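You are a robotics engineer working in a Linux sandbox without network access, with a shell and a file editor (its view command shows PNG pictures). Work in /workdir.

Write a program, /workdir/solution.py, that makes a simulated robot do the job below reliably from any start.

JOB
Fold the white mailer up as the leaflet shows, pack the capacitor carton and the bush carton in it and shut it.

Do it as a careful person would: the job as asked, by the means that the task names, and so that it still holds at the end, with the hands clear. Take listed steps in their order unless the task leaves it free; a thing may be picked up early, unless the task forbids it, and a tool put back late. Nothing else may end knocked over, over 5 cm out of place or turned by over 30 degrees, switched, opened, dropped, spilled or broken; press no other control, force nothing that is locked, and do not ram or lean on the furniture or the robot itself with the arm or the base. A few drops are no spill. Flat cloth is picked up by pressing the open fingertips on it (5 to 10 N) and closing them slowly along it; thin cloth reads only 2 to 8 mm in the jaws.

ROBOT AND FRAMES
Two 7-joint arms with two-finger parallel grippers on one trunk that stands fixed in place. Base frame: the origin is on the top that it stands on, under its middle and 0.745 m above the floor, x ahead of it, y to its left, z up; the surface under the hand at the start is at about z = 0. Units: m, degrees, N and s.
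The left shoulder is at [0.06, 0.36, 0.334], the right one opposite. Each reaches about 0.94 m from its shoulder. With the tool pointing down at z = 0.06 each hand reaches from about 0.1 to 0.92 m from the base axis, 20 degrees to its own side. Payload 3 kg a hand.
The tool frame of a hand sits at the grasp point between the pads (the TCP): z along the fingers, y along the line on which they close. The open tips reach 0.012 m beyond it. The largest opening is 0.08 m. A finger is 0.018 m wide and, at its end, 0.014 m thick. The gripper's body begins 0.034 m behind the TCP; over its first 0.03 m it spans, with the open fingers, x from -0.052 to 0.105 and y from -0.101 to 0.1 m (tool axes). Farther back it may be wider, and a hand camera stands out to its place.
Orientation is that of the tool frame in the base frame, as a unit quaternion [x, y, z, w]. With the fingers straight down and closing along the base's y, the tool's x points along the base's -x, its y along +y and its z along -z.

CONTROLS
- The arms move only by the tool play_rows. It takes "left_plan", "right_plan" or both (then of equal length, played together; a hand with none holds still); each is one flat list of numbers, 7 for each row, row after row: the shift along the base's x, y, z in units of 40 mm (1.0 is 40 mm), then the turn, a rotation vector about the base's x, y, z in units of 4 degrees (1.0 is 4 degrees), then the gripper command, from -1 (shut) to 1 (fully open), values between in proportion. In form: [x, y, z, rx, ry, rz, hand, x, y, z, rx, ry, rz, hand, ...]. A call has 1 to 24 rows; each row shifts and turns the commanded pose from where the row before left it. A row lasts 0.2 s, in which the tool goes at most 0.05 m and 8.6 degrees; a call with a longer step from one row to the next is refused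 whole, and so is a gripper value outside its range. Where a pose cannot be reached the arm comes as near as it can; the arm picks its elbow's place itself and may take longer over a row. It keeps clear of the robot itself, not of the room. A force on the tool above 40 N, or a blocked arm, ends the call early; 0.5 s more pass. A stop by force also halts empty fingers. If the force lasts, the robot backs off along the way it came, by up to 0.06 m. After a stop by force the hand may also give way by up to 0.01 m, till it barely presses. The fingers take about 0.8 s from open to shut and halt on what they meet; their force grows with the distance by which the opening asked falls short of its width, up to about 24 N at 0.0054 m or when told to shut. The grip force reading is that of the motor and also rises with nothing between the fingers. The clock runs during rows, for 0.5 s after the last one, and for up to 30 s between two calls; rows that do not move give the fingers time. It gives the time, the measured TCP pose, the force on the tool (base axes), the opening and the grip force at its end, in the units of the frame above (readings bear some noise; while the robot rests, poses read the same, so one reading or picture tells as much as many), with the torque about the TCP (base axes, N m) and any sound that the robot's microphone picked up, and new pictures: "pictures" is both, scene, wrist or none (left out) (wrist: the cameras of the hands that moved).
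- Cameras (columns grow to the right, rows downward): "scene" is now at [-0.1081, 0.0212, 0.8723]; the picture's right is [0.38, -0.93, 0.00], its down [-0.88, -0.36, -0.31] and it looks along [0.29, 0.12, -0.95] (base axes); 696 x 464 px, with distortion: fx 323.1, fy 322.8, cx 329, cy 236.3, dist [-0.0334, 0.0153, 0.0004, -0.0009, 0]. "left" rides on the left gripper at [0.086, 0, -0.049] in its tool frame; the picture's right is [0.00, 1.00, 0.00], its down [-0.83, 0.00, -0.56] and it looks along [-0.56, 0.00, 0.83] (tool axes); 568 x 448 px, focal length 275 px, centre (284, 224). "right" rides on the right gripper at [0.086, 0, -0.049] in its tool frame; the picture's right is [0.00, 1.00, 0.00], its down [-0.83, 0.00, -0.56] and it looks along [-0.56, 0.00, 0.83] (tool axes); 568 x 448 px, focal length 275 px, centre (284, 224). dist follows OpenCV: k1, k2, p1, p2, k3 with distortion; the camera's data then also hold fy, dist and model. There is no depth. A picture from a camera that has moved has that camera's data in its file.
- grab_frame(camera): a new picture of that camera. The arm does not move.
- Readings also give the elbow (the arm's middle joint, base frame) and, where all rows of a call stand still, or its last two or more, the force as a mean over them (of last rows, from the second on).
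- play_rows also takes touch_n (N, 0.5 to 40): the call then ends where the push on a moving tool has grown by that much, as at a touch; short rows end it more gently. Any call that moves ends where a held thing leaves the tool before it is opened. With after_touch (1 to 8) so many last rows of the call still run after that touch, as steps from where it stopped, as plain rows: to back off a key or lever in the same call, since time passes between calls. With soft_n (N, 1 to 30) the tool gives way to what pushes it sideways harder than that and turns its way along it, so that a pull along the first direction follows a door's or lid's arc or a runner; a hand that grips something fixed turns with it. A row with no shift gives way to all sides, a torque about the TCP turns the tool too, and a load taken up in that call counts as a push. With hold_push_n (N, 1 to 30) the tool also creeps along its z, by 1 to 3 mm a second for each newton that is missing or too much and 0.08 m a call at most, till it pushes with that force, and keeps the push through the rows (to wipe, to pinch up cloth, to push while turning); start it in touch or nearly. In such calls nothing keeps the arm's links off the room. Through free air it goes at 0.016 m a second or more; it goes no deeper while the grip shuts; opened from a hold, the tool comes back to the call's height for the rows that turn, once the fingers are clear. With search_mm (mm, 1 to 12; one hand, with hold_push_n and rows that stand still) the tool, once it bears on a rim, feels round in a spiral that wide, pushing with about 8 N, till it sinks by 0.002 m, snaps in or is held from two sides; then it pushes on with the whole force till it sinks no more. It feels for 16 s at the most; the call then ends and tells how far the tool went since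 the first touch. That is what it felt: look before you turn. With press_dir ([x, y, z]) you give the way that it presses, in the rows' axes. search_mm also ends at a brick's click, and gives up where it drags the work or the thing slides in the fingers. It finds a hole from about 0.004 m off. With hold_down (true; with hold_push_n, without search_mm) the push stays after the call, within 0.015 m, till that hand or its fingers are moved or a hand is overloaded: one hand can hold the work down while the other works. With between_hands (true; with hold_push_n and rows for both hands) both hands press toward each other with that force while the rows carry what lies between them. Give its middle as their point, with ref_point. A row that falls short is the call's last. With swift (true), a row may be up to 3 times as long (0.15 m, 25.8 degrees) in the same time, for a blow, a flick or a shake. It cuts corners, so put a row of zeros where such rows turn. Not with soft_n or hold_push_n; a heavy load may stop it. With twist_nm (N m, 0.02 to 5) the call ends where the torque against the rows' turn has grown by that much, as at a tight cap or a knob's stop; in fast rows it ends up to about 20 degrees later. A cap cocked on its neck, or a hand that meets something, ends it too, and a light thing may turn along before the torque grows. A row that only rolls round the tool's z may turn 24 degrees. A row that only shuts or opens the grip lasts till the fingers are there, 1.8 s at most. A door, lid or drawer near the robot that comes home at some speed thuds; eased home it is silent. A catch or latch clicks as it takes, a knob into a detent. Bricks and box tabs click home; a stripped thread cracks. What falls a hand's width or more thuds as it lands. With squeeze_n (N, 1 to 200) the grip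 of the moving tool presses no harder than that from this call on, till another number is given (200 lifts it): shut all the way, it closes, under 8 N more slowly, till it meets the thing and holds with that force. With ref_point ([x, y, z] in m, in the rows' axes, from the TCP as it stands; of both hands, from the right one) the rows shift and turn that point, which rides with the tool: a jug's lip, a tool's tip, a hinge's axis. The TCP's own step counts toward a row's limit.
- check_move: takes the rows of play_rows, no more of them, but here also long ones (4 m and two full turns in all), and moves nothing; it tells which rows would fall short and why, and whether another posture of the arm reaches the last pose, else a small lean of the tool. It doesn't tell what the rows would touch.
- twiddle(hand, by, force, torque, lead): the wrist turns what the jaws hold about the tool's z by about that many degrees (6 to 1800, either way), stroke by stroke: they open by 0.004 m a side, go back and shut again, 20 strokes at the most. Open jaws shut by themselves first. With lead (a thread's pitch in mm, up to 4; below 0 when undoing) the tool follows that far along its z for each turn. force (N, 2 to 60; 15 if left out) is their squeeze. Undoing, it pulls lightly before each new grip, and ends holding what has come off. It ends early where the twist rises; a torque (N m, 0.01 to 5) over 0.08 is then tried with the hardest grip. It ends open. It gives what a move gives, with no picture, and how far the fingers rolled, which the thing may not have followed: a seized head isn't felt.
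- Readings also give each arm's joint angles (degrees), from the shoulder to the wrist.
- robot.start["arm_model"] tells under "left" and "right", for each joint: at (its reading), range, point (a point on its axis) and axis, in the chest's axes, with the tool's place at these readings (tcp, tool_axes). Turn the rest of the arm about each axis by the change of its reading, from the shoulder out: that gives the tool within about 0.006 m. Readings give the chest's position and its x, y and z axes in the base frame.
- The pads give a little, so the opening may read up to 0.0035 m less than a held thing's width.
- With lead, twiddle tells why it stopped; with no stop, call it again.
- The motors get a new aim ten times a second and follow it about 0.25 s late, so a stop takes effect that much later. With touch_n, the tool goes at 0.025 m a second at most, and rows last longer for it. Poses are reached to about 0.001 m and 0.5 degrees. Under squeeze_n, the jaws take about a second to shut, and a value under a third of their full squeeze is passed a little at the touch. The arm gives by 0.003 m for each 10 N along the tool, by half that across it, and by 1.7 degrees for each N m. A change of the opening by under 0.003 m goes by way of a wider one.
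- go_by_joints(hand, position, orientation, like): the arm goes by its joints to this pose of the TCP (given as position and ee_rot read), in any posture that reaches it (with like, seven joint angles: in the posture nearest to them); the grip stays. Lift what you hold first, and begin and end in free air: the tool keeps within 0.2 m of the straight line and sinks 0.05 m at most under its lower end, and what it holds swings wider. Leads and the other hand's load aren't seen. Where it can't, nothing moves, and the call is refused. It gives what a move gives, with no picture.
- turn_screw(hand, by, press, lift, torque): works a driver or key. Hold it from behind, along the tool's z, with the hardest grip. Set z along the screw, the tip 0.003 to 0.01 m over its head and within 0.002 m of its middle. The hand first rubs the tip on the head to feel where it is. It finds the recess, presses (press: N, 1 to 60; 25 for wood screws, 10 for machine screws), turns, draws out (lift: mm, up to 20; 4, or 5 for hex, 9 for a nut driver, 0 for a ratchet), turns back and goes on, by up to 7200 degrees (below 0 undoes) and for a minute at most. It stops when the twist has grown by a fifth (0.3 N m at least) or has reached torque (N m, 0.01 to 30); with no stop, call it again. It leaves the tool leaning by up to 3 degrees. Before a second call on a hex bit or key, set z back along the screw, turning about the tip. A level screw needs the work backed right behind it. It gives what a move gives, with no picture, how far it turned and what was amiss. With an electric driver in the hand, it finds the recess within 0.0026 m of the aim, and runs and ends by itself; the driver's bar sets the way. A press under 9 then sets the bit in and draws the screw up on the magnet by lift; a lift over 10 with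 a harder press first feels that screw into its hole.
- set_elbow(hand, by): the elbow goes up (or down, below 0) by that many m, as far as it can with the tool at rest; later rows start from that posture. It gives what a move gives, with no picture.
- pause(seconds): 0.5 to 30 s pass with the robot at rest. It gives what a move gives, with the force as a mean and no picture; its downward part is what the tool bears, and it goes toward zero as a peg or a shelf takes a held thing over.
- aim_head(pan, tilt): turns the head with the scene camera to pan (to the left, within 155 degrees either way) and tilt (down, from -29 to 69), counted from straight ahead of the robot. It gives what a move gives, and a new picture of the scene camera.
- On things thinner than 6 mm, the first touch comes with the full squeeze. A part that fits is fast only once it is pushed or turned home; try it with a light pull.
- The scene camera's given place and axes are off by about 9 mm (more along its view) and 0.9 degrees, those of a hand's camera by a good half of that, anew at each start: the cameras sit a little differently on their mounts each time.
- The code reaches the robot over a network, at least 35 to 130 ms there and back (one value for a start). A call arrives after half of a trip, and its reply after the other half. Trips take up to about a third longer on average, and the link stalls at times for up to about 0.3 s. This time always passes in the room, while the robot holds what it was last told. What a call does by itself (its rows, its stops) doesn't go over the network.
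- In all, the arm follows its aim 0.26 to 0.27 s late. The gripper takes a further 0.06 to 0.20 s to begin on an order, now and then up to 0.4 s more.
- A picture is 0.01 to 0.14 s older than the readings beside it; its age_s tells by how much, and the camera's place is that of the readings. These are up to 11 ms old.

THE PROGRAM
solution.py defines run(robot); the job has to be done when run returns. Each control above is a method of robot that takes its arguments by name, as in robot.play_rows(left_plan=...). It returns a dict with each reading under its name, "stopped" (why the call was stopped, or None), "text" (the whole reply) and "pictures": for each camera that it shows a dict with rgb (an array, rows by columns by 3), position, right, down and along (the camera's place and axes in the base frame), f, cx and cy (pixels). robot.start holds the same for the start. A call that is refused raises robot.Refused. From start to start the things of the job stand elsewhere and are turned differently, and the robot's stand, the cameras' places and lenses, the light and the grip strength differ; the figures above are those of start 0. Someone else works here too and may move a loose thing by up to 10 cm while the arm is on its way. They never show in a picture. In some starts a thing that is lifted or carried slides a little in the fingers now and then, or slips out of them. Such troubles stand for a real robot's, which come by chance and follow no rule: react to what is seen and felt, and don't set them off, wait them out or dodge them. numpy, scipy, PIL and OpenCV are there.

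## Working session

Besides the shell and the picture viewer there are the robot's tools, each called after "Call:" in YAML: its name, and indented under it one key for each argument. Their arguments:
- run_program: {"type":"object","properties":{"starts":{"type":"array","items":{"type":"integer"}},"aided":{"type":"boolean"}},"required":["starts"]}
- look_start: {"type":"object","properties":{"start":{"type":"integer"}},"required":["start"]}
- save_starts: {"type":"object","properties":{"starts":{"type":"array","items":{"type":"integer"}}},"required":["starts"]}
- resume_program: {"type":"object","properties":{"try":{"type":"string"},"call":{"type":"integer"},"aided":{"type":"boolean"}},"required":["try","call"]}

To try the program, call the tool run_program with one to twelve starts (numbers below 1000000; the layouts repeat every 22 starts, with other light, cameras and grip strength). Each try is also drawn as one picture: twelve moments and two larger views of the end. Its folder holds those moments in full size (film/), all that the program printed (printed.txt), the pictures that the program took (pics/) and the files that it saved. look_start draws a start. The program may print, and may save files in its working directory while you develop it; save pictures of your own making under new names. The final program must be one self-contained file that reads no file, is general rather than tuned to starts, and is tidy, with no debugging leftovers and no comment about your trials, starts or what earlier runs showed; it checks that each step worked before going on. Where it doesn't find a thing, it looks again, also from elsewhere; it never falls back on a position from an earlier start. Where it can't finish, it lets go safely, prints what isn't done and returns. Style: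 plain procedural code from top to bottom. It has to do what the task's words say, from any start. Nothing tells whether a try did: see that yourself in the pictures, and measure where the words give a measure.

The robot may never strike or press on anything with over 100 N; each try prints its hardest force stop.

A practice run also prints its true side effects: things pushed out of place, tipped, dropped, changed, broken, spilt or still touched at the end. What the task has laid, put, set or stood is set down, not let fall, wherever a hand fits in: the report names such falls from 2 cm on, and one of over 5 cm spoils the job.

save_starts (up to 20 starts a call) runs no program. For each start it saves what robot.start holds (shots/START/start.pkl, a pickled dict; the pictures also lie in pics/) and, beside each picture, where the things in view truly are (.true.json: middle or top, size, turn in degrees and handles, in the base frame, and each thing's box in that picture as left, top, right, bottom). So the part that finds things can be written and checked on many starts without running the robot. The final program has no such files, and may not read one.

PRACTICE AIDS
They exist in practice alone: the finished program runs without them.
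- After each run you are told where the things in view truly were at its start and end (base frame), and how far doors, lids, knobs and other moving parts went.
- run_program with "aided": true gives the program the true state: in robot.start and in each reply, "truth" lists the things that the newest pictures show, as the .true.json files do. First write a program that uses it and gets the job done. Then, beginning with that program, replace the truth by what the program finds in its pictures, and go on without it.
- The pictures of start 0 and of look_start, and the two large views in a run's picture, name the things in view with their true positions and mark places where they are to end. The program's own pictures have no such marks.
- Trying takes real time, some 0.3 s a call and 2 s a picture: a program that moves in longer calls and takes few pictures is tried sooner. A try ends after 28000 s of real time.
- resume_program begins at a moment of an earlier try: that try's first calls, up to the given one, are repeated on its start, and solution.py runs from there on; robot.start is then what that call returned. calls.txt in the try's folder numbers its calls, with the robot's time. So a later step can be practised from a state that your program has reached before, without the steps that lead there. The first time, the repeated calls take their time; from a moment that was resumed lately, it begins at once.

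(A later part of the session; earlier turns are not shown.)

View /tmp/sheet1.png

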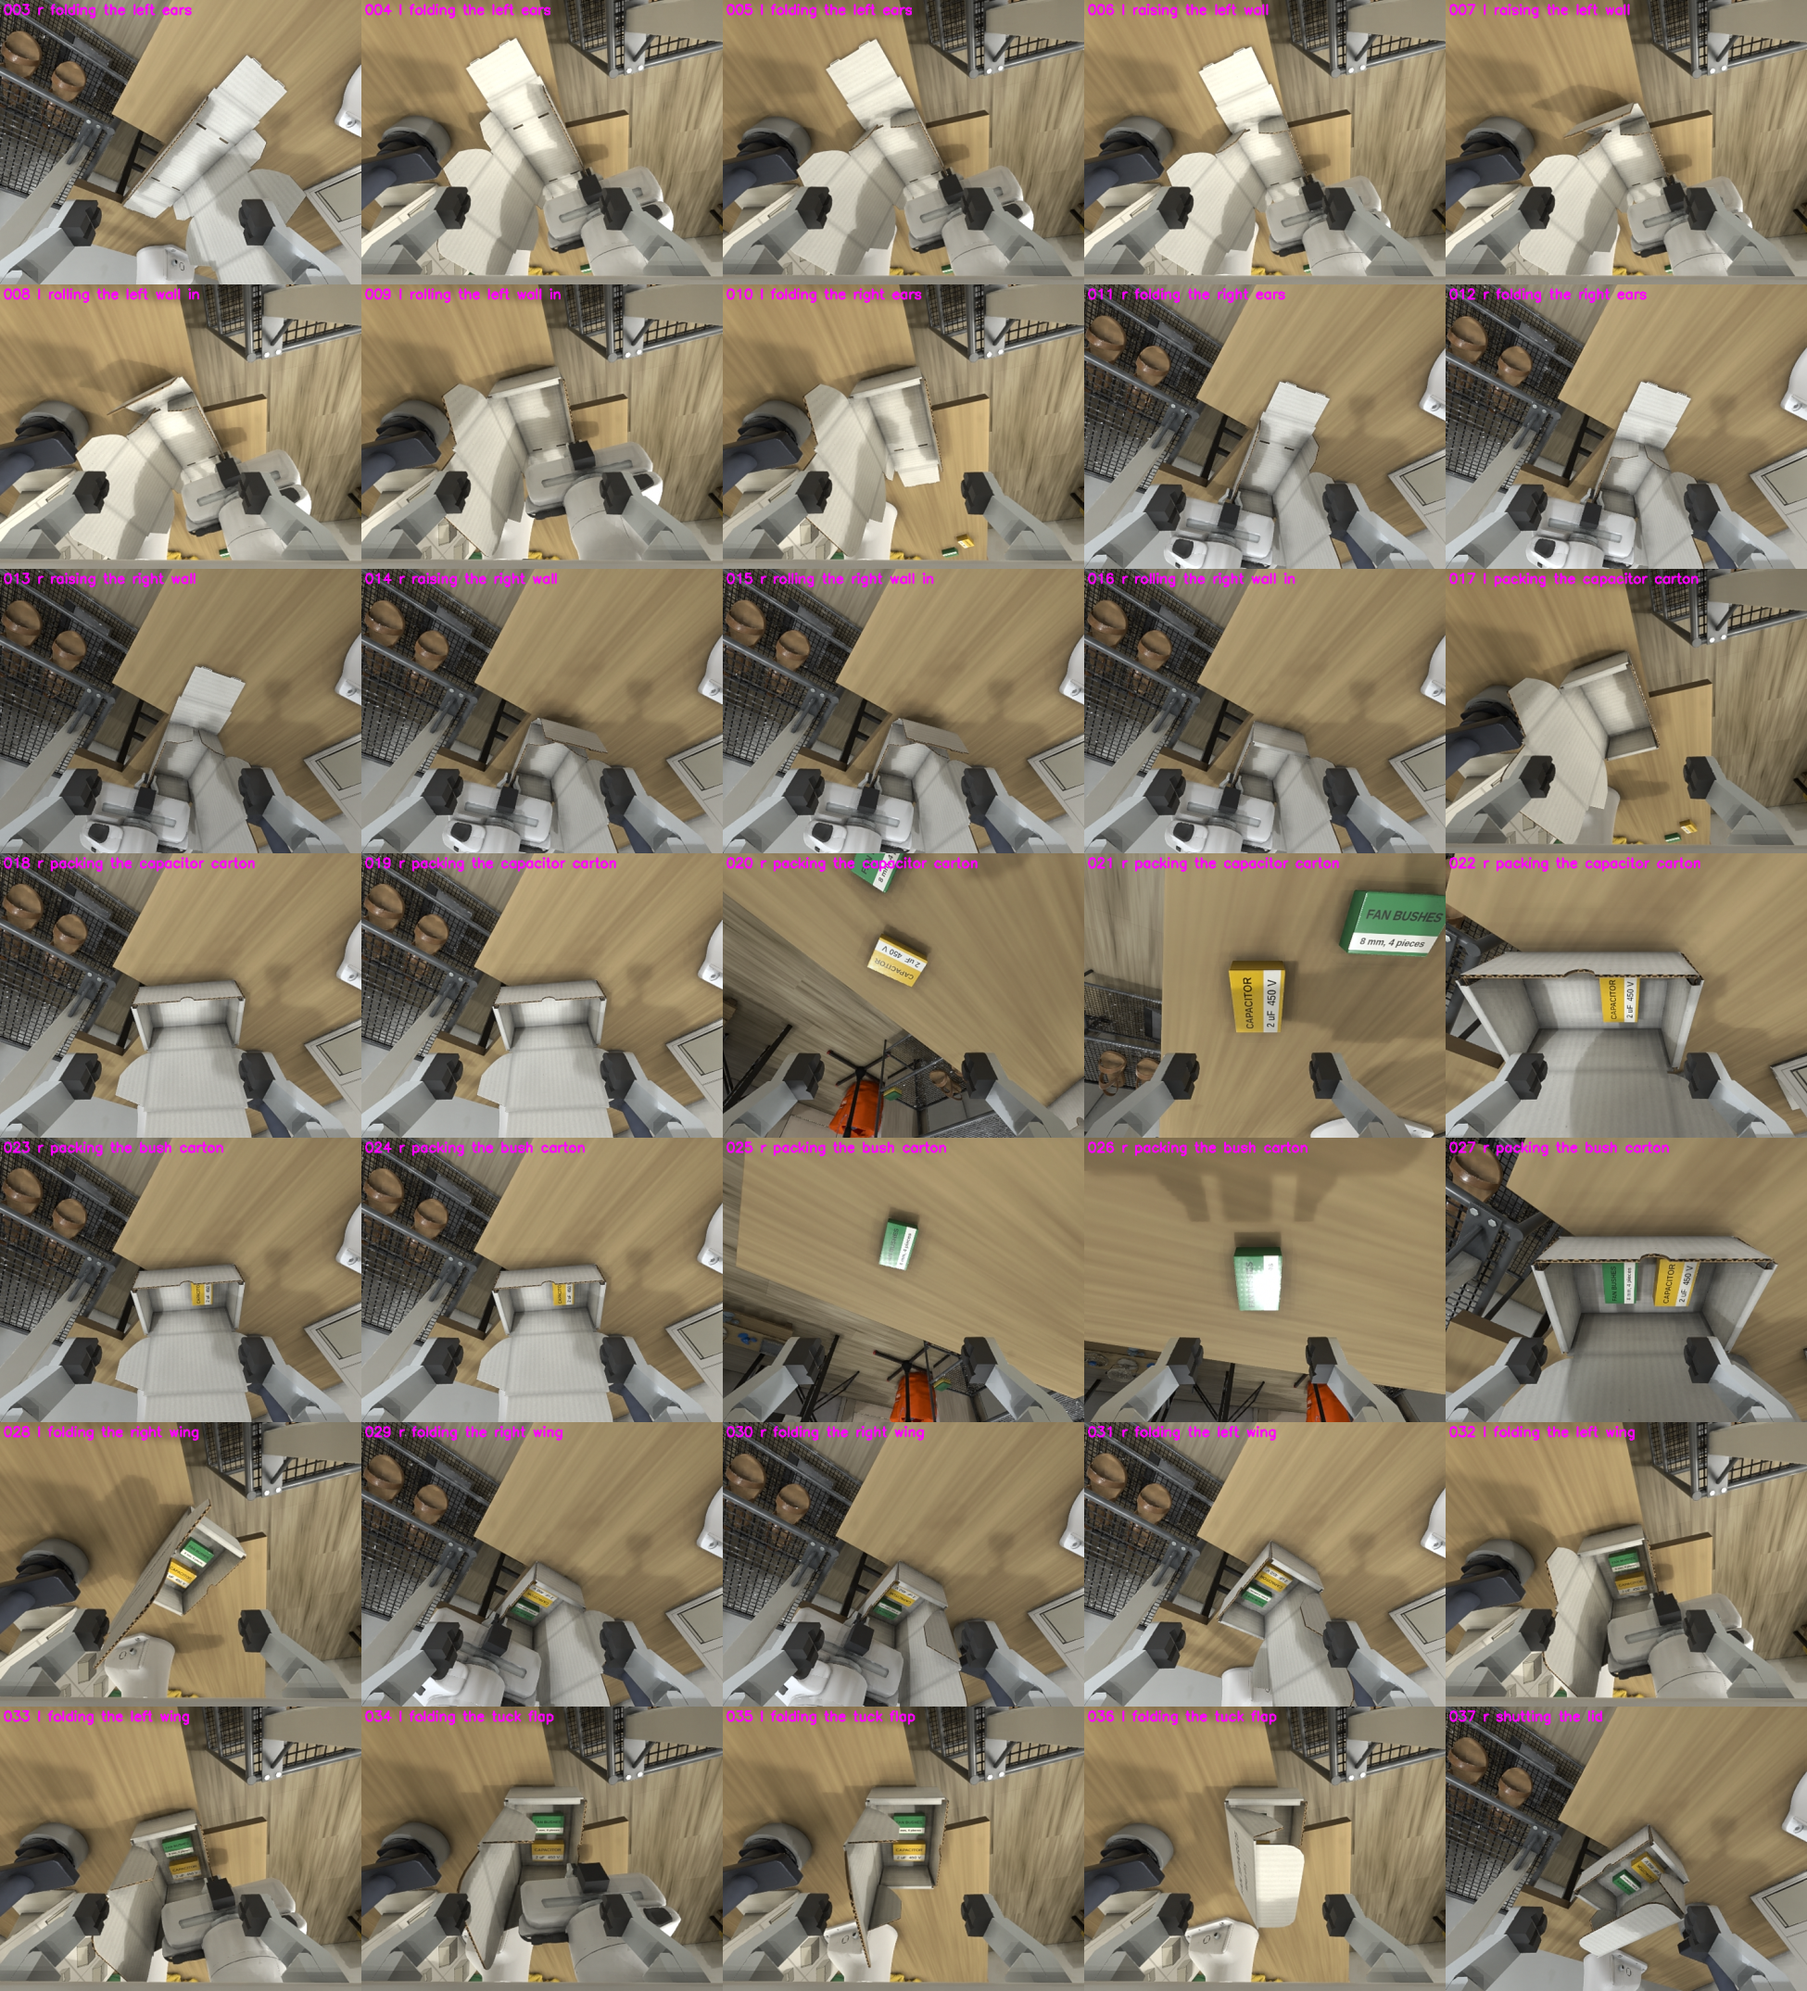

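View /tmp/sheet.png

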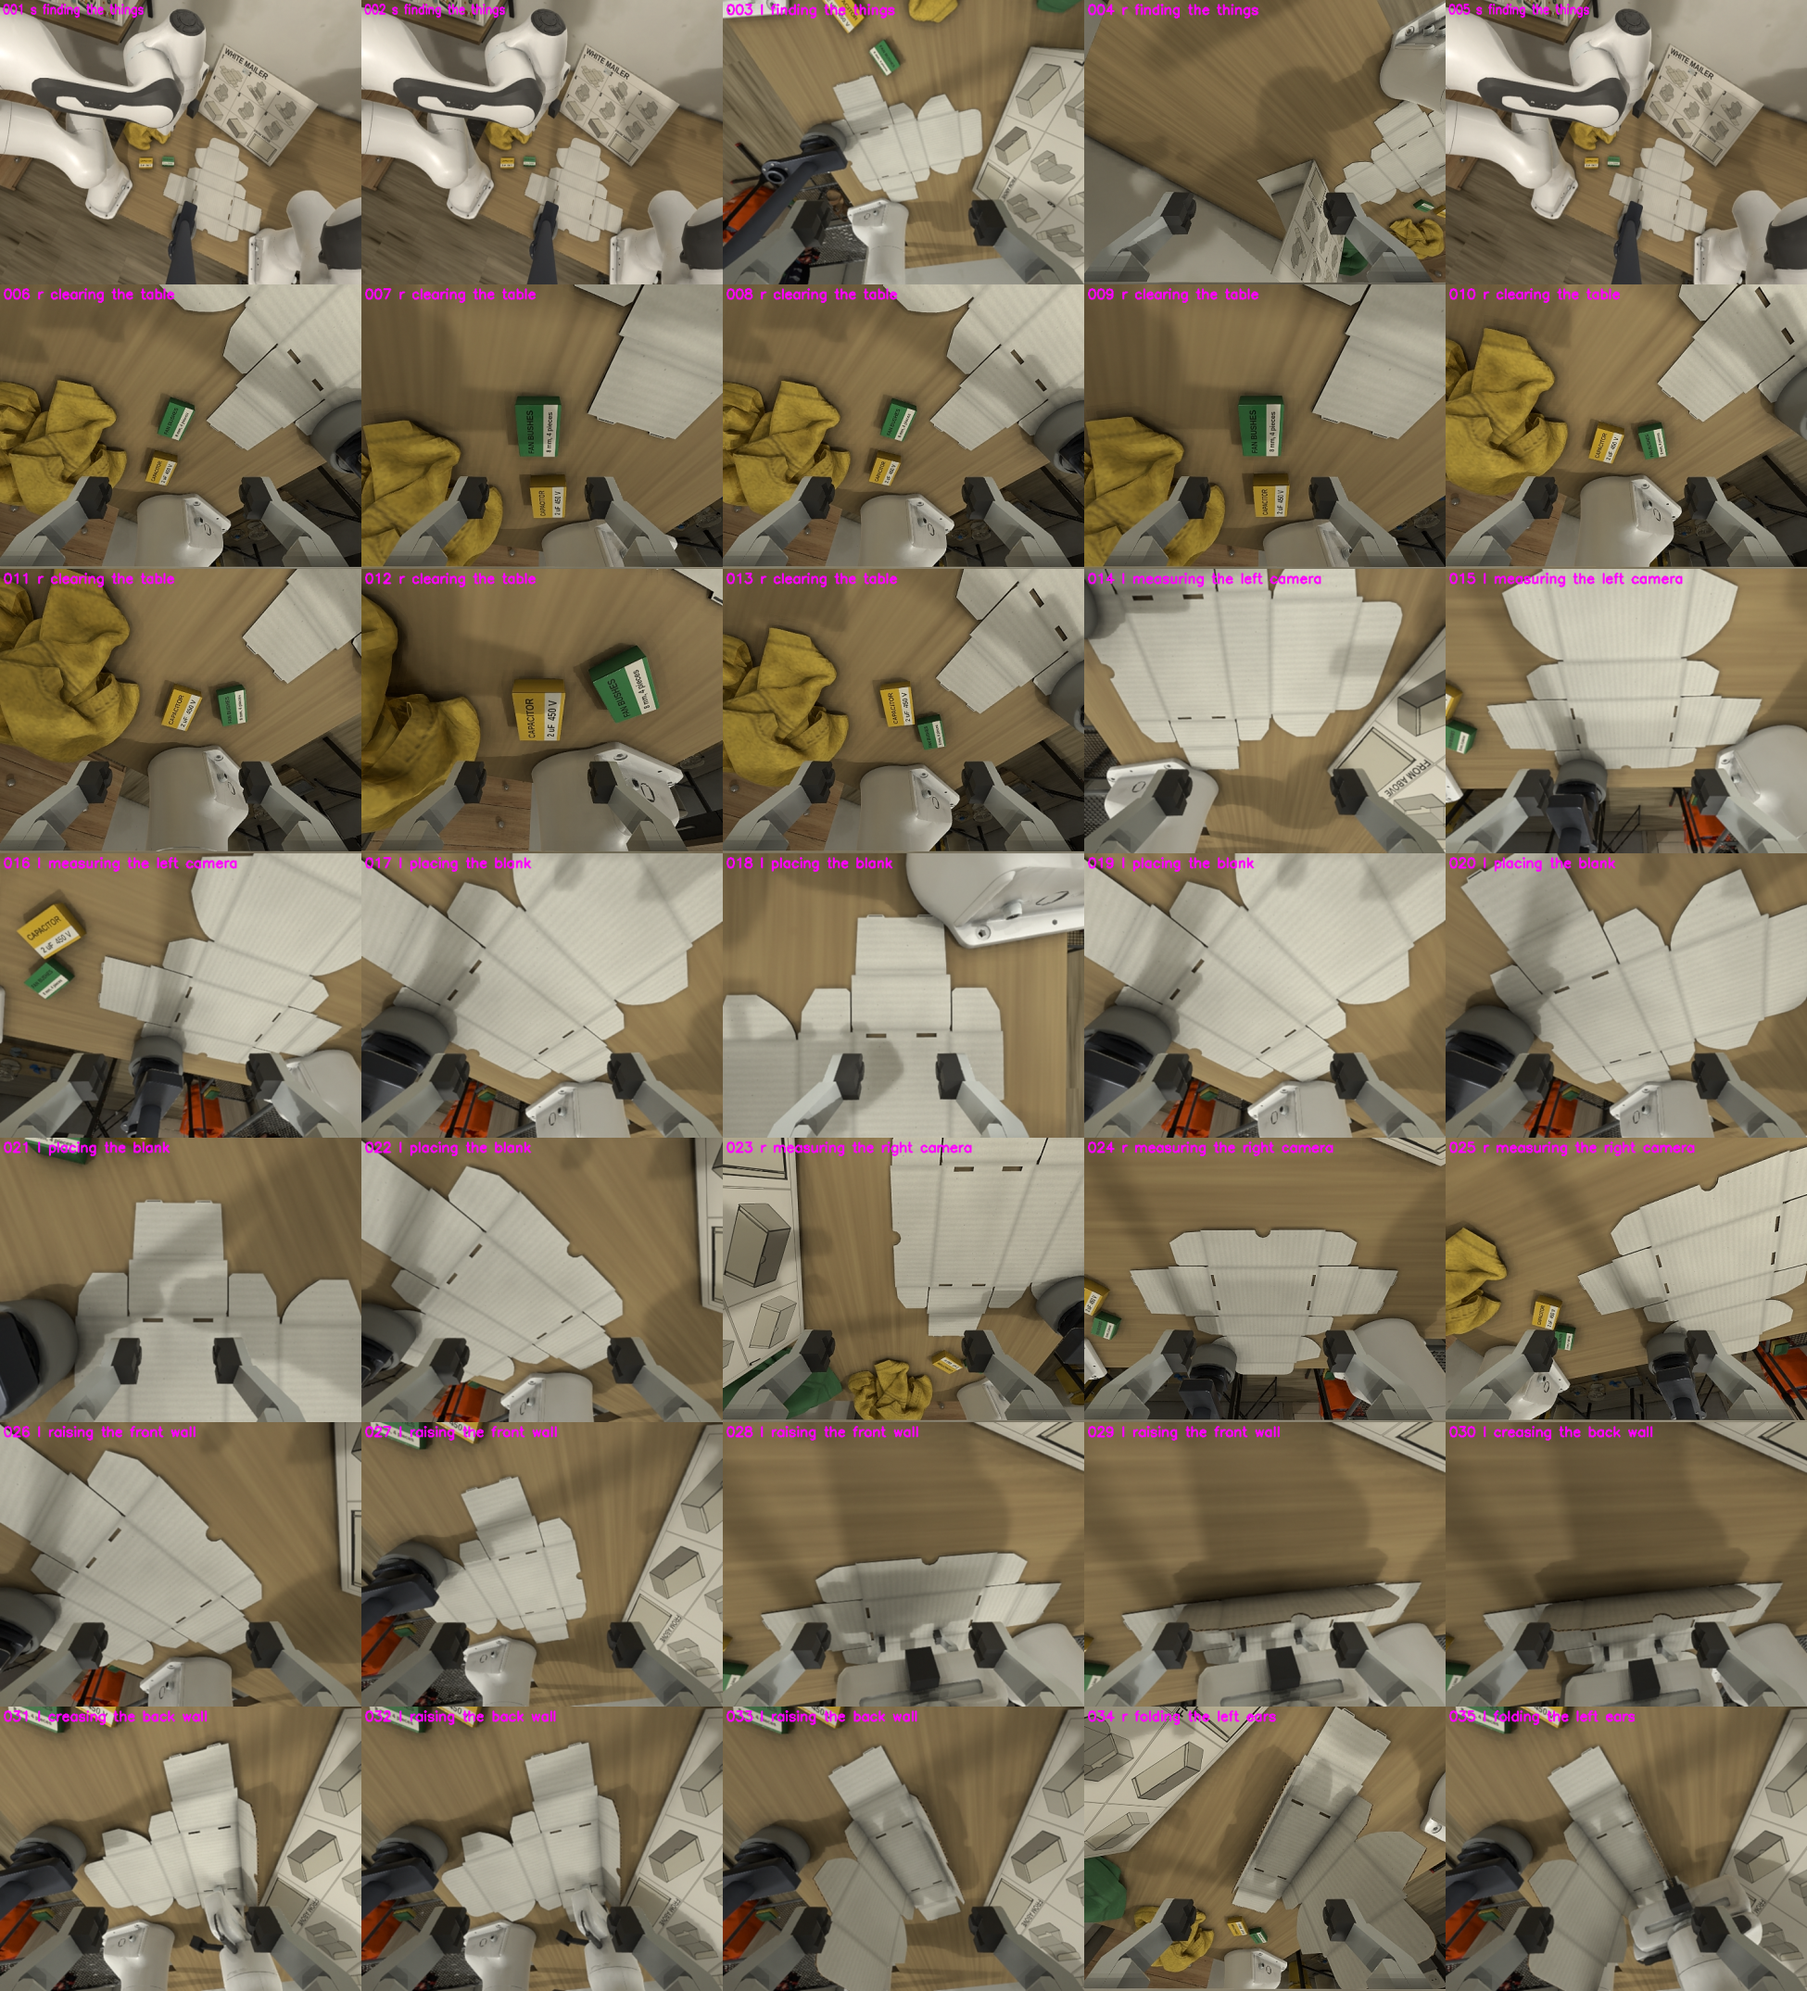

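```bash
cd /workdir && cat src/a_motion.py && cat src/b_model.py && cat src/d_truth.py && cat src/e_debug.py && cat mk.py
```

```text
"""Fold the flat mailer, pack the two cartons in it and shut it.

Lengths are in mm and angles in degrees.
A hand's pose is [x, y, z, heading, lean_x, lean_y, gap]: the point between the fingertips'
ends, the side that the camera is on, the way that the wrist leans, and the jaws' opening.
The mailer's frame lies under the middle of its floor, with x toward the front wall.
A side is 1 for the mailer's left and -1 for its right; the hand of that side does the work
on it while the other hand holds the front wall.
"""
from functools import partial
from types import SimpleNamespace

import cv2
import numpy as np
from scipy.spatial.transform import Rotation

HAND = {1: 'left', -1: 'right'}
SIDE = {'left': 1, 'right': -1}
SHOULDER = {'left': np.array([60., 360.]), 'right': np.array([60., -360.])}
PARK = {'left': [235, 115, 330, 75, 0, 0, 80], 'right': [300, -580, 330, -135, 0, 0, 80]}
WATCH = {'left': [255, 45, 230, 75, 0, 0, 80], 'right': [335, -150, 220, -55, 0, 0, 80]}
ASIDE = [395, -310, 230, -120, 0, 0, 80]    # the right hand, between those two
AWAY = {'left': PARK['left'], 'right': ASIDE}
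ALOFT = [500, -440, 450, -135, 0, 0, 80]    # the right hand, with its arm well off the table
TRIES = 3
TIP = 12.3      # from the TCP to the fingertips' ends
FINGER = 14     # thickness of a fingertip
CARTONS = {'capacitor carton': (62, 40, 18), 'bush carton': (55, 36, 17)}

# robot, its last reading, each hand's commanded pose, and what is known of the things
now = SimpleNamespace()


class Trouble(Exception):
    """A step did not go as planned."""


# ---------------------------------------------------------------- poses

def sind(angle):
    return np.sin(np.radians(angle))


def cosd(angle):
    return np.cos(np.radians(angle))


def wrap(angle, period=360):
    return (angle + period / 2) % period - period / 2


def bearing(vector):
    return np.degrees(np.arctan2(vector[1], vector[0]))


def rotation(vector):
    return Rotation.from_rotvec(vector, degrees=True).as_matrix()


def spin(angle):
    return rotation([0, 0, angle])


def tool_axes(pose):
    return rotation([-pose[5], pose[4], 0]) @ spin(pose[3]) @ np.diag([1., -1, -1])


def tcp(pose):
    """The TCP of a pose, in m."""
    return (np.asarray(pose[:3]) - tool_axes(pose)[:, 2] * TIP) / 1000


def pose_of(point, axes, near, gap):
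    """The pose with these tool axes whose heading is the nearest to `near`."""
    up = -axes[:, 2]
    level = np.hypot(up[0], up[1])
    lean = up[:2] / max(level, 1e-9) * bearing([up[2], level])
    heading = bearing(rotation([lean[1], -lean[0], 0]) @ axes[:, 0])
    return np.r_[point, near + wrap(heading - near), lean, gap]


def changed(pose, **parts):
    pose = np.array(pose, float)
    for name, value in parts.items():
        pose[['x', 'y', 'z', 'heading', 'lean_x', 'lean_y', 'gap'].index(name)] = value
    return pose


def raised(pose, by):
    return changed(pose, z=pose[2] + by)


def at(x, y, z, heading=0, lean_x=0, lean_y=0, gap=0, side=1, finger=0, by=(0, 0, 0)):
    """The pose that puts a point of the hand at a place in the mailer's frame.

    That point lies `by` (tool axes) from the middle between the fingertips, or from the pad of
    a finger (1 or -1 along the tool's y). With side -1 everything is mirrored.
    """
    turn = spin(now.box[2])
    pose = np.r_[turn @ [x, side * y, z] + [*now.box[:2], 0], side * heading + now.box[2],
                 turn[:2, :2] @ [lean_x, side * lean_y], gap]
    pose[:3] -= tool_axes(pose) @ [by[0], side * (by[1] + finger * gap / 2), by[2]]
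    return pose


def in_box(pose):
    """A pose in the mailer's frame."""
    turn = spin(-now.box[2])
    return np.r_[turn @ np.subtract(pose[:3], [*now.box[:2], 0]), pose[3] - now.box[2],
                 turn[:2, :2] @ pose[4:6], pose[6]]


def measured(hand, near=None):
    axes = Rotation.from_quat(now.reading[hand + '_ee_rot']).as_matrix()
    point = np.array(now.reading[hand + '_position']) * 1000 + axes[:, 2] * TIP
    return pose_of(point, axes, now.aim[hand][3] if near is None else near, opening(hand))


def opening(hand):
    return now.reading[hand + '_width'] * 1000


def force(hand):
    """The force on a hand, in the mailer's axes."""
    felt = now.reading.get(hand + '_mean force', now.reading[hand + '_ft_force'])
    return spin(-now.box[2]) @ felt


# ---------------------------------------------------------------- the arms' postures

def chain(hand, joints):
    """The TCP (m), the tool's axes, and a point and the axis of each joint."""
    model = now.arms[hand]
    points, axes = np.array(model['point']), np.array(model['axis'])
    turn, shift = np.eye(3), np.array(now.reading['chest position'], float)
    for i, step in enumerate(rotation(axes * np.subtract(joints, model['at'])[:, None])):
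        point = points[i].copy()
        points[i], axes[i] = turn @ point + shift, turn @ axes[i]
        turn = turn @ step
        shift = points[i] - turn @ point
    return turn @ model['tcp'] + shift, turn @ np.array(model['tool_axes']).T, points, axes


def jacobian(tip, points, axes):
    return np.vstack([np.cross(axes, tip - points).T, .3 * axes.T])


def pose_error(pose, tip, axes):
    turn = Rotation.from_matrix(tool_axes(pose) @ axes.T).as_rotvec()
    return np.degrees(np.r_[tcp(pose) - tip, .3 * turn])


def nearest_posture(hand, pose, joints, count=7):
    """The joint angles nearest to these that reach the pose; only the first `count` move."""
    joints = np.array(joints, float)
    for _ in range(30):
        tip, turn, points, axes = chain(hand, joints)
        error = pose_error(pose, tip, turn)
        if np.linalg.norm(error) < .01:
            break
        step = np.linalg.lstsq(jacobian(tip, points, axes)[:, :count], error, rcond=1e-3)[0]
        joints[:count] += step * min(1, 12 / np.abs(step).max())
    return joints


def posture(hand, pose, swing=0):
    """Joint angles for a pose with the elbow up and the forearm rolled by about `swing`."""
    side, unit = SIDE[hand], np.eye(7)
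    base = -side * bearing(pose[:2] - SHOULDER[hand])
    joints = np.array([base, 10, 0, 140, swing, 30, side * pose[3] - 180 + base - swing])
    signs = np.array([-side, 1, -side])
    for _ in range(40):
        tip, turn, points, axes = chain(hand, joints)
        axes[:3], points[:3] = np.eye(3), points[1]     # the shoulder as one ball joint
        weights = np.array([1, 2.5, 12 * (joints[3] > 172), 6 * (joints[5] < -29)])
        wishes = np.array([unit[4], axes[3, 1] * unit[0] - axes[3, 0] * unit[1], unit[3], unit[5]])
        misses = [swing - joints[4], -np.degrees(axes[3, 2]), 172 - joints[3], -29 - joints[5]]
        step = np.linalg.lstsq(
            np.vstack([3000 * jacobian(tip, points, axes), wishes * weights[:, None], .7 * unit]),
            np.r_[3000 * pose_error(pose, tip, turn), misses * weights, np.zeros(7)],
            rcond=None)[0]
        step *= min(1, 12 / np.abs(step).max())
        shoulder = (Rotation.from_rotvec(step[:3], degrees=True)
                    * Rotation.from_euler('ZYZ', joints[:3] * signs, degrees=True))
        a, b, c = shoulder.as_euler('ZYZ', degrees=True) * signs
        joints = np.r_[(a, b, c) if abs(c) < 90 else (wrap(a + 180), -b, wrap(c + 180)),
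                       joints[3:] + step[3:]]
        if np.abs(step).max() < .1:
            break
    if abs(joints[1]) < 4:      # an upright upper arm turns at its first joint alone
        joints = nearest_posture(hand, pose, joints + joints[2] * (unit[0] - unit[2]))
    return joints


def posture_with_roll(hand, pose, roll):
    """Joint angles for a pose with the last joint at `roll`, which sets the wrist's place."""
    joints = posture(hand, pose)
    for angle in np.linspace(joints[6], roll, 8)[1:]:
        joints = nearest_posture(hand, pose, np.r_[joints[:6], angle], 6)
    return joints


# ---------------------------------------------------------------- moving

def plan(start, poses):
    """The flat list of rows that leads from one pose through the others."""
    rows = []
    for pose in poses:
        turn = Rotation.from_matrix(tool_axes(pose) @ tool_axes(start).T).as_rotvec(degrees=True)
        rows += [*(tcp(pose) - tcp(start)) / .04, *turn / 4, np.clip(pose[6] / 40 - 1, -1, 1)]
        start = pose
    return [float(value) for value in rows]


def note(reply, hands):
    """Take over the readings after a move. Returns why it stopped or fell short, if it did."""
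    now.reading = reply
    now.clicks += reply['text'].count('click')
    debug_reply(reply)  #D
    why = reply['stopped'] or ('out of reach' if 'out of reach' in reply['text'] else '')
    for hand in SIDE if reply['stopped'] else hands:
        error = measured(hand) - now.aim[hand]
        if why:
            now.aim[hand][:6] += error[:6]
        elif np.linalg.norm(error[:3]) > 5 + np.linalg.norm(force(hand)) / 1.5:
            now.aim[hand][:3] += error[:3]
    return why


def play(paths, rest=0, holding=False, roughly=False, **options):
    """Move each hand through its poses, one row for each, and then rest for so many rows."""
    count = max(map(len, paths.values())) + rest
    paths = {hand: list(path) + [path[-1]] * (count - len(path)) for hand, path in paths.items()}
    size = int(np.ceil(count / np.ceil(count / 24)))
    first = 0
    while first < count:
        parts = {hand: path[first:first + size] for hand, path in paths.items()}
        try:
            reply = now.robot.play_rows(
                **{hand + '_plan': plan(now.aim[hand], part) for hand, part in parts.items()},
                **options)
        except now.robot.Refused as refusal:
            raise Trouble(f'a move was refused: {refusal}')
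        for hand, part in parts.items():
            now.aim[hand] = np.array(part[-1], float)
        why = note(reply, paths)
        if roughly and why == 'out of reach':
            why = ''
        if why and (holding or 'left the tool' not in why):
            raise Trouble(why)
        if why:     # card that only brushed the fingers has left them: go on from there
            distances = sum(np.linalg.norm((part - measured(hand))[:, :6], axis=1)
                            for hand, part in parts.items())
            first += int(distances.argmin())
        else:
            first += size


def go(hand, *way, step=30, turn=7, **options):
    """Move a hand along straight lines through these poses, `step` mm a row at the most."""
    start, path = now.aim[hand], []
    for pose in np.array(way, float):
        angle = np.linalg.norm((pose - start)[3:6])
        distance = np.linalg.norm(tcp(pose) - tcp(start)) * 1000
        count = int(max(1, np.ceil(distance / step - 1e-6), np.ceil(angle / turn)))
        path += list(np.linspace(start, pose, count + 1)[1:])
        start = pose
    play({hand: path}, **options)


def set_gap(hand, gap, **options):
    go(hand, changed(now.aim[hand], gap=gap), rest=3, **options)


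def wait(seconds):
    now.reading = now.robot.pause(seconds=seconds)


def reachable(hand, *way):
    rows = plan(now.aim[hand], np.array(way, float))
    text = now.robot.check_move(**{hand + '_plan': rows})['text']
    open('texts.txt', 'a').write(f'CHECK {np.round(way[-1])} {text}\n====\n')  #D
    return 'short by' not in text


def by_joints(hand, pose, joints):
    reply = now.robot.go_by_joints(
        hand=hand, position=tcp(pose).tolist(), like=joints.tolist(),
        orientation=Rotation.from_matrix(tool_axes(pose)).as_quat().tolist())
    now.aim[hand][:6] = pose[:6]
    why = note(reply, [hand])
    if why:
        raise Trouble(why)


def hop(hand, pose, joints, stride=30):
    """Go to a pose and a posture in hops so short that the hand keeps to the straight line."""
    if abs(pose[6] - now.aim[hand][6]) > 1:
        go(hand, changed(now.aim[hand], gap=pose[6]))
    start = np.array(now.reading[hand + '_joint angles'])
    count = int(np.abs(joints - start).max() / stride) + 2
    try:
        for via, like in zip(np.linspace(now.aim[hand], pose, count)[1:],
                             np.linspace(start, joints, count)[1:]):
            by_joints(hand, via, nearest_posture(hand, via, like))
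    except now.robot.Refused:
        print('   hop refused', hand, np.round(via), np.round(like), str(__import__('sys').exc_info()[1])[:110])  #D
        go(hand, pose)


def glide(hand, *way, swing=0):
    """Move through free air, arriving at each pose in a well-defined posture."""
    for pose in np.array(way, float):
        hop(hand, pose, posture(hand, pose, swing))


def settle(hand, swing=0):
    glide(hand, now.aim[hand], swing=swing)


def carry(goal, *hands, lift=0, holding=True):
    """Move the hands as one with the mailer, so that it comes to the goal (x, y, turn)."""
    held = {hand: in_box(now.aim[hand]) for hand in hands}
    change = goal - now.box
    count = int(max(np.hypot(*change[:2]) / 12, abs(change[2]) / 4, abs(lift) / 8)) + 1
    paths = {hand: [] for hand in hands}
    for i, now.box in enumerate(np.linspace(now.box, goal, count + 1)[1:], 1):
        for hand in hands:
            paths[hand].append(raised(at(*held[hand]), lift * i / count))
    play(paths, rest=1, holding=holding)


# ---------------------------------------------------------------- the mailer's shape

def make_panels():
    """Each panel of the flat blank: what it hangs on, its hinge, and its corners (x, y)."""
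    def panel(parent, hinge, axis, corners, side=1):
        return SimpleNamespace(parent=parent, hinge=np.array([hinge[0], side * hinge[1], 1.5]),
                               axis=np.array([side * axis[0], axis[1], 0]),
                               corners=np.array(corners, float) * [1, side])

    def both(half):
        return half + [(x, -y) for x, y in half[::-1]]

    def across(half):
        return half + [(-x, y) for x, y in half[::-1]]

    panels = {
        'floor': panel(None, (0, 0), (0, 0), both([(52.5, 88), (-52.5, 88)])),
        'front': panel('floor', (52.5, 0), (0, -1), both([(52.5, 85), (111, 85)])),
        'back': panel('floor', (-52.5, 0), (0, 1), both([(-52.5, 85), (-111.5, 85)])),
        'lid': panel('back', (-111.5, 0), (0, 1), both([(-111.5, 77), (-212.5, 77)])),
        'tuck': panel('lid', (-212.5, 0), (0, 1),
                      both([(-212.5, 72), (-241, 72), (-252, 69), (-260, 61), (-263, 50)])),
    }
    ear = [(55.5, 85), (55.5, 129), (59, 132.5), (93, 132.5), (107.5, 108), (109, 85)]
    wing = [(-113.5, 77), (-117.5, 90), (-129, 105), (-141, 115), (-156, 125.5), (-187, 125.5),
            (-204, 77)]
    for side in (1, -1):
        flap = partial(panel, axis=(1, 0), side=side)
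        panels['front ear', side] = flap('front', (0, 85), corners=ear)
        panels['back ear', side] = flap('back', (0, 85), corners=[(-x, y) for x, y in ear])
        panels['wing', side] = flap('lid', (0, 77), corners=wing)
        panels['outer', side] = flap('floor', (0, 88), corners=across([(53.6, 88), (53.6, 147.5)]))
        panels['top', side] = flap(('outer', side), (0, 147.5),
                                   corners=across([(50, 147.5), (50, 154)]))
        panels['inner', side] = flap(('top', side), (0, 154), corners=across(
            [(49.5, 154), (47, 209.5), (36.5, 209.5), (36.5, 212.5), (18.5, 212.5), (18.5, 209.5)]))
    return panels


PANELS = make_panels()


def snap(camera, tag=''):
    r = now.robot.grab_frame(camera=camera); take_truth(r); save_view(r, camera, tag); return r
def from_truth():
    b = true_box(); b[2] = now.box[2] + wrap(b[2] - now.box[2]); now.box = b
    for k, v in true_folds().items(): now.fold[k] = v
def look(hand, pose=None, expected=None, still=False):
    pose = np.array(WATCH[hand] if pose is None else pose, float)
    if np.abs(pose - now.aim[hand]).max() > 1: glide(hand, pose)
    now.fold.update(expected or {})
    before = now.box.copy(); snap(hand, expected); from_truth()
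    check(not still or np.linalg.norm(now.box[:2] - before[:2]) < 15, 'the mailer has been moved')
def find_mailer(): snap('scene'); from_truth()
def calibrate(hand):
    side = SIDE[hand]
    if hand == 'right': glide('left', PARK['left']); glide('right', ASIDE)
    for x, y, heading in ((100, 0, 90), (100, 0, 0), (80, 120, 20)):
        look(hand, [*(now.box[:2] + [x, y]), 170, side * heading, 0, 0, 80])
    if hand == 'right': glide('right', ASIDE)
def spot_carton(name, camera):
    snap(camera, name); t = D.T.get(name)
    if not t: return False
    now.cartons[name] = SimpleNamespace(place=np.array([t['centre'][0]*1000, t['centre'][1]*1000, t['yaw']]), size=CARTONS[name]); return True
def search_carton(name):
    for c in ('scene', 'left', 'right'):
        if spot_carton(name, c) and name == 'bush carton': return
def find_carton(name):
    approach(now.cartons[name].place); spot_carton(name, 'right')


import pickle
np.set_printoptions(precision=1, suppress=True, linewidth=220)
D = SimpleNamespace(T={}, seen=set(), n=0, calls=0, log=[], step='', stop=99, troubles=0, limit=1, save=True)
class Halt(BaseException): pass
TN = {'front': 'front wall', 'back': 'back wall', 'lid': 'lid', 'tuck': 'tuck flap'}
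for _s, _n in ((1, 'right '), (-1, 'left ')):
    TN.update({(k, _s): _n + v for k, v in (('front ear', 'front ear'), ('back ear', 'back ear'), ('outer', 'outer wall'), ('top', 'wall top'), ('inner', 'inner wall'), ('wing', 'lid wing'))})
def short(k): return {'front': 'F', 'back': 'B'}.get(k, k) if isinstance(k, str) else ''.join(w[0] for w in k[0].split()) + '+-'[k[1] < 0]
_print = print
def print(*a):
    open('log.txt', 'a').write(' '.join(map(str, a)) + '\n')
    if str(a[0]).startswith(('While', 'Not done', 'The mailer')): _print(' '.join(map(str, a))[:160])
def take_truth(r):
    D.seen = set()
    for t in r.get('truth', []):
        n = t['name'].replace('white mailer ', ''); o = D.T.get(n, t); D.T[n] = t; D.seen.add(n)
        if 'now' not in t and 'centre' in t and n != 'white mailer' and 'carton' not in n and np.linalg.norm(np.subtract(o['centre'], t['centre'])) > .003: print('   MOVED', n, o['centre'], t['centre'])
def true_box():
    t = D.T['white mailer']; return np.array([t['centre'][0]*1000, t['centre'][1]*1000, wrap(t['yaw']-90)])
def true_folds(): return {k: D.T[n]['now'] for k, n in TN.items() if n in D.seen}
def save_view(r, camera, tag):
    D.n += 1
    if 'pictures' in r and D.save:
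        p = dict(r['pictures'][camera]); p['rgb'] = cv2.imencode('.png', p['rgb'])[1]
        pickle.dump(dict(pic=p, camera=camera, tag=tag, step=D.step, truth=dict(D.T), seen=D.seen, aim={h: measured(h) for h in SIDE}, box=now.box, fold=dict(now.fold), reading={k: v for k, v in now.reading.items() if k not in ('pictures', 'truth')}, mounts=now.mounts, cartons=now.cartons, holder=now.holder), open(f'v{D.n:03d}.pkl', 'wb'))
def debug_reply(r):
    take_truth(r); open('texts.txt', 'a').write(r['text'] + '\n====\n')
    odd = [l[:170] for l in r['text'].split('\n') if any(w in l for w in ('short', 'sound', 'leant', 'heard', 'stopped'))]
    if odd: print('   !!', odd)
def show(h, tag=''):
    m = measured(h); t = D.T.get('white mailer'); I = lambda v: ','.join(f'{x:.0f}' for x in v); f = true_folds()
    last = D.__dict__.setdefault('last', {}); ch = {k: v for k, v in f.items() if abs(v - last.get(k, 0)) > 1.5}; last.update(ch)
    print(' ', tag, h[0], I(in_box(m)[:3]), 'F', I(force(h)), f'w{m[6]:.0f}', ' '.join(f'{short(k)}={v:.0f}' for k, v in ch.items()), f"@{I(true_box())} t{t.get('tilt')}" if t else '', 'J', I(now.reading[h + '_joint angles']), now.robot.contacts() if hasattr(type(now.robot), 'contacts') else '')
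def debug_step(n, title):
    if hasattr(type(now.robot), 'contacts'): print('   ', now.robot.contacts())
    n += D.first; D.step = title; print(n, title, 't', now.reading.get('time_s'), 'box', now.box)
    pickle.dump(({k: v for k, v in now.__dict__.items() if k not in ('robot', 'reading')}, now.reading.get('time_s')), open(f's{n:02d}.pkl', 'wb'))
    if n >= D.stop: raise Halt
def debug_trouble():
    for h in SIDE: show(h, 'TROUBLE')
    D.troubles += 1
    if D.troubles >= D.limit: raise Halt
D.first = 0; D.state = None
_run, _begin = run, begin
def begin(robot):
    take_truth(robot.start)
    if not D.state: return _begin(robot)
    now.robot = robot; now.reading = robot.pause(seconds=.5); now.__dict__.update(pickle.loads(D.state)[0])
def run(robot):
    del STEPS[:D.first]
    try: _run(robot)
    except Halt: pass
#!/usr/bin/env python3
"""mk.py truth|debug|final [stop=N] [limit=N] [from=RUN:STEP]"""
import sys,re,glob,pickle
mode=sys.argv[1]; o=dict(a.split('=') for a in sys.argv[2:]); R=lambda n:open(f'/workdir/src/{n}.py').read()
s=R('a_motion')+R('b_model')+R('d_truth' if mode=='truth' else 'b_vision')+R('c_steps')
if mode=='final': s=''.join(l for l in s.splitlines(True) if not l.rstrip().endswith('#D'))
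else:
    s+=R('e_debug')+f"D.stop={o.get('stop',99)}; D.limit={o.get('limit',1)}; D.save={o.get('save',1)}\n"
    if 'from' in o:
        r,n=o['from'].split(':'); d=glob.glob(f'/workdir/runs/{r}*')[0]; b=open(f'{d}/s{int(n):02d}.pkl','rb').read(); t=pickle.loads(b)[1]
        s+=f"D.first={n}; D.state={b!r}\n"
        print(d,[l.strip() for l in open(d+'/calls.txt') if re.match(r'\d+ [\d.]+ s',l) and abs(float(l.split()[1])-t)<.7])
    if 'extra' in o: s+=open(o['extra']).read()
open(o.get('out','/workdir/solution.py'),'w').write(s)
```

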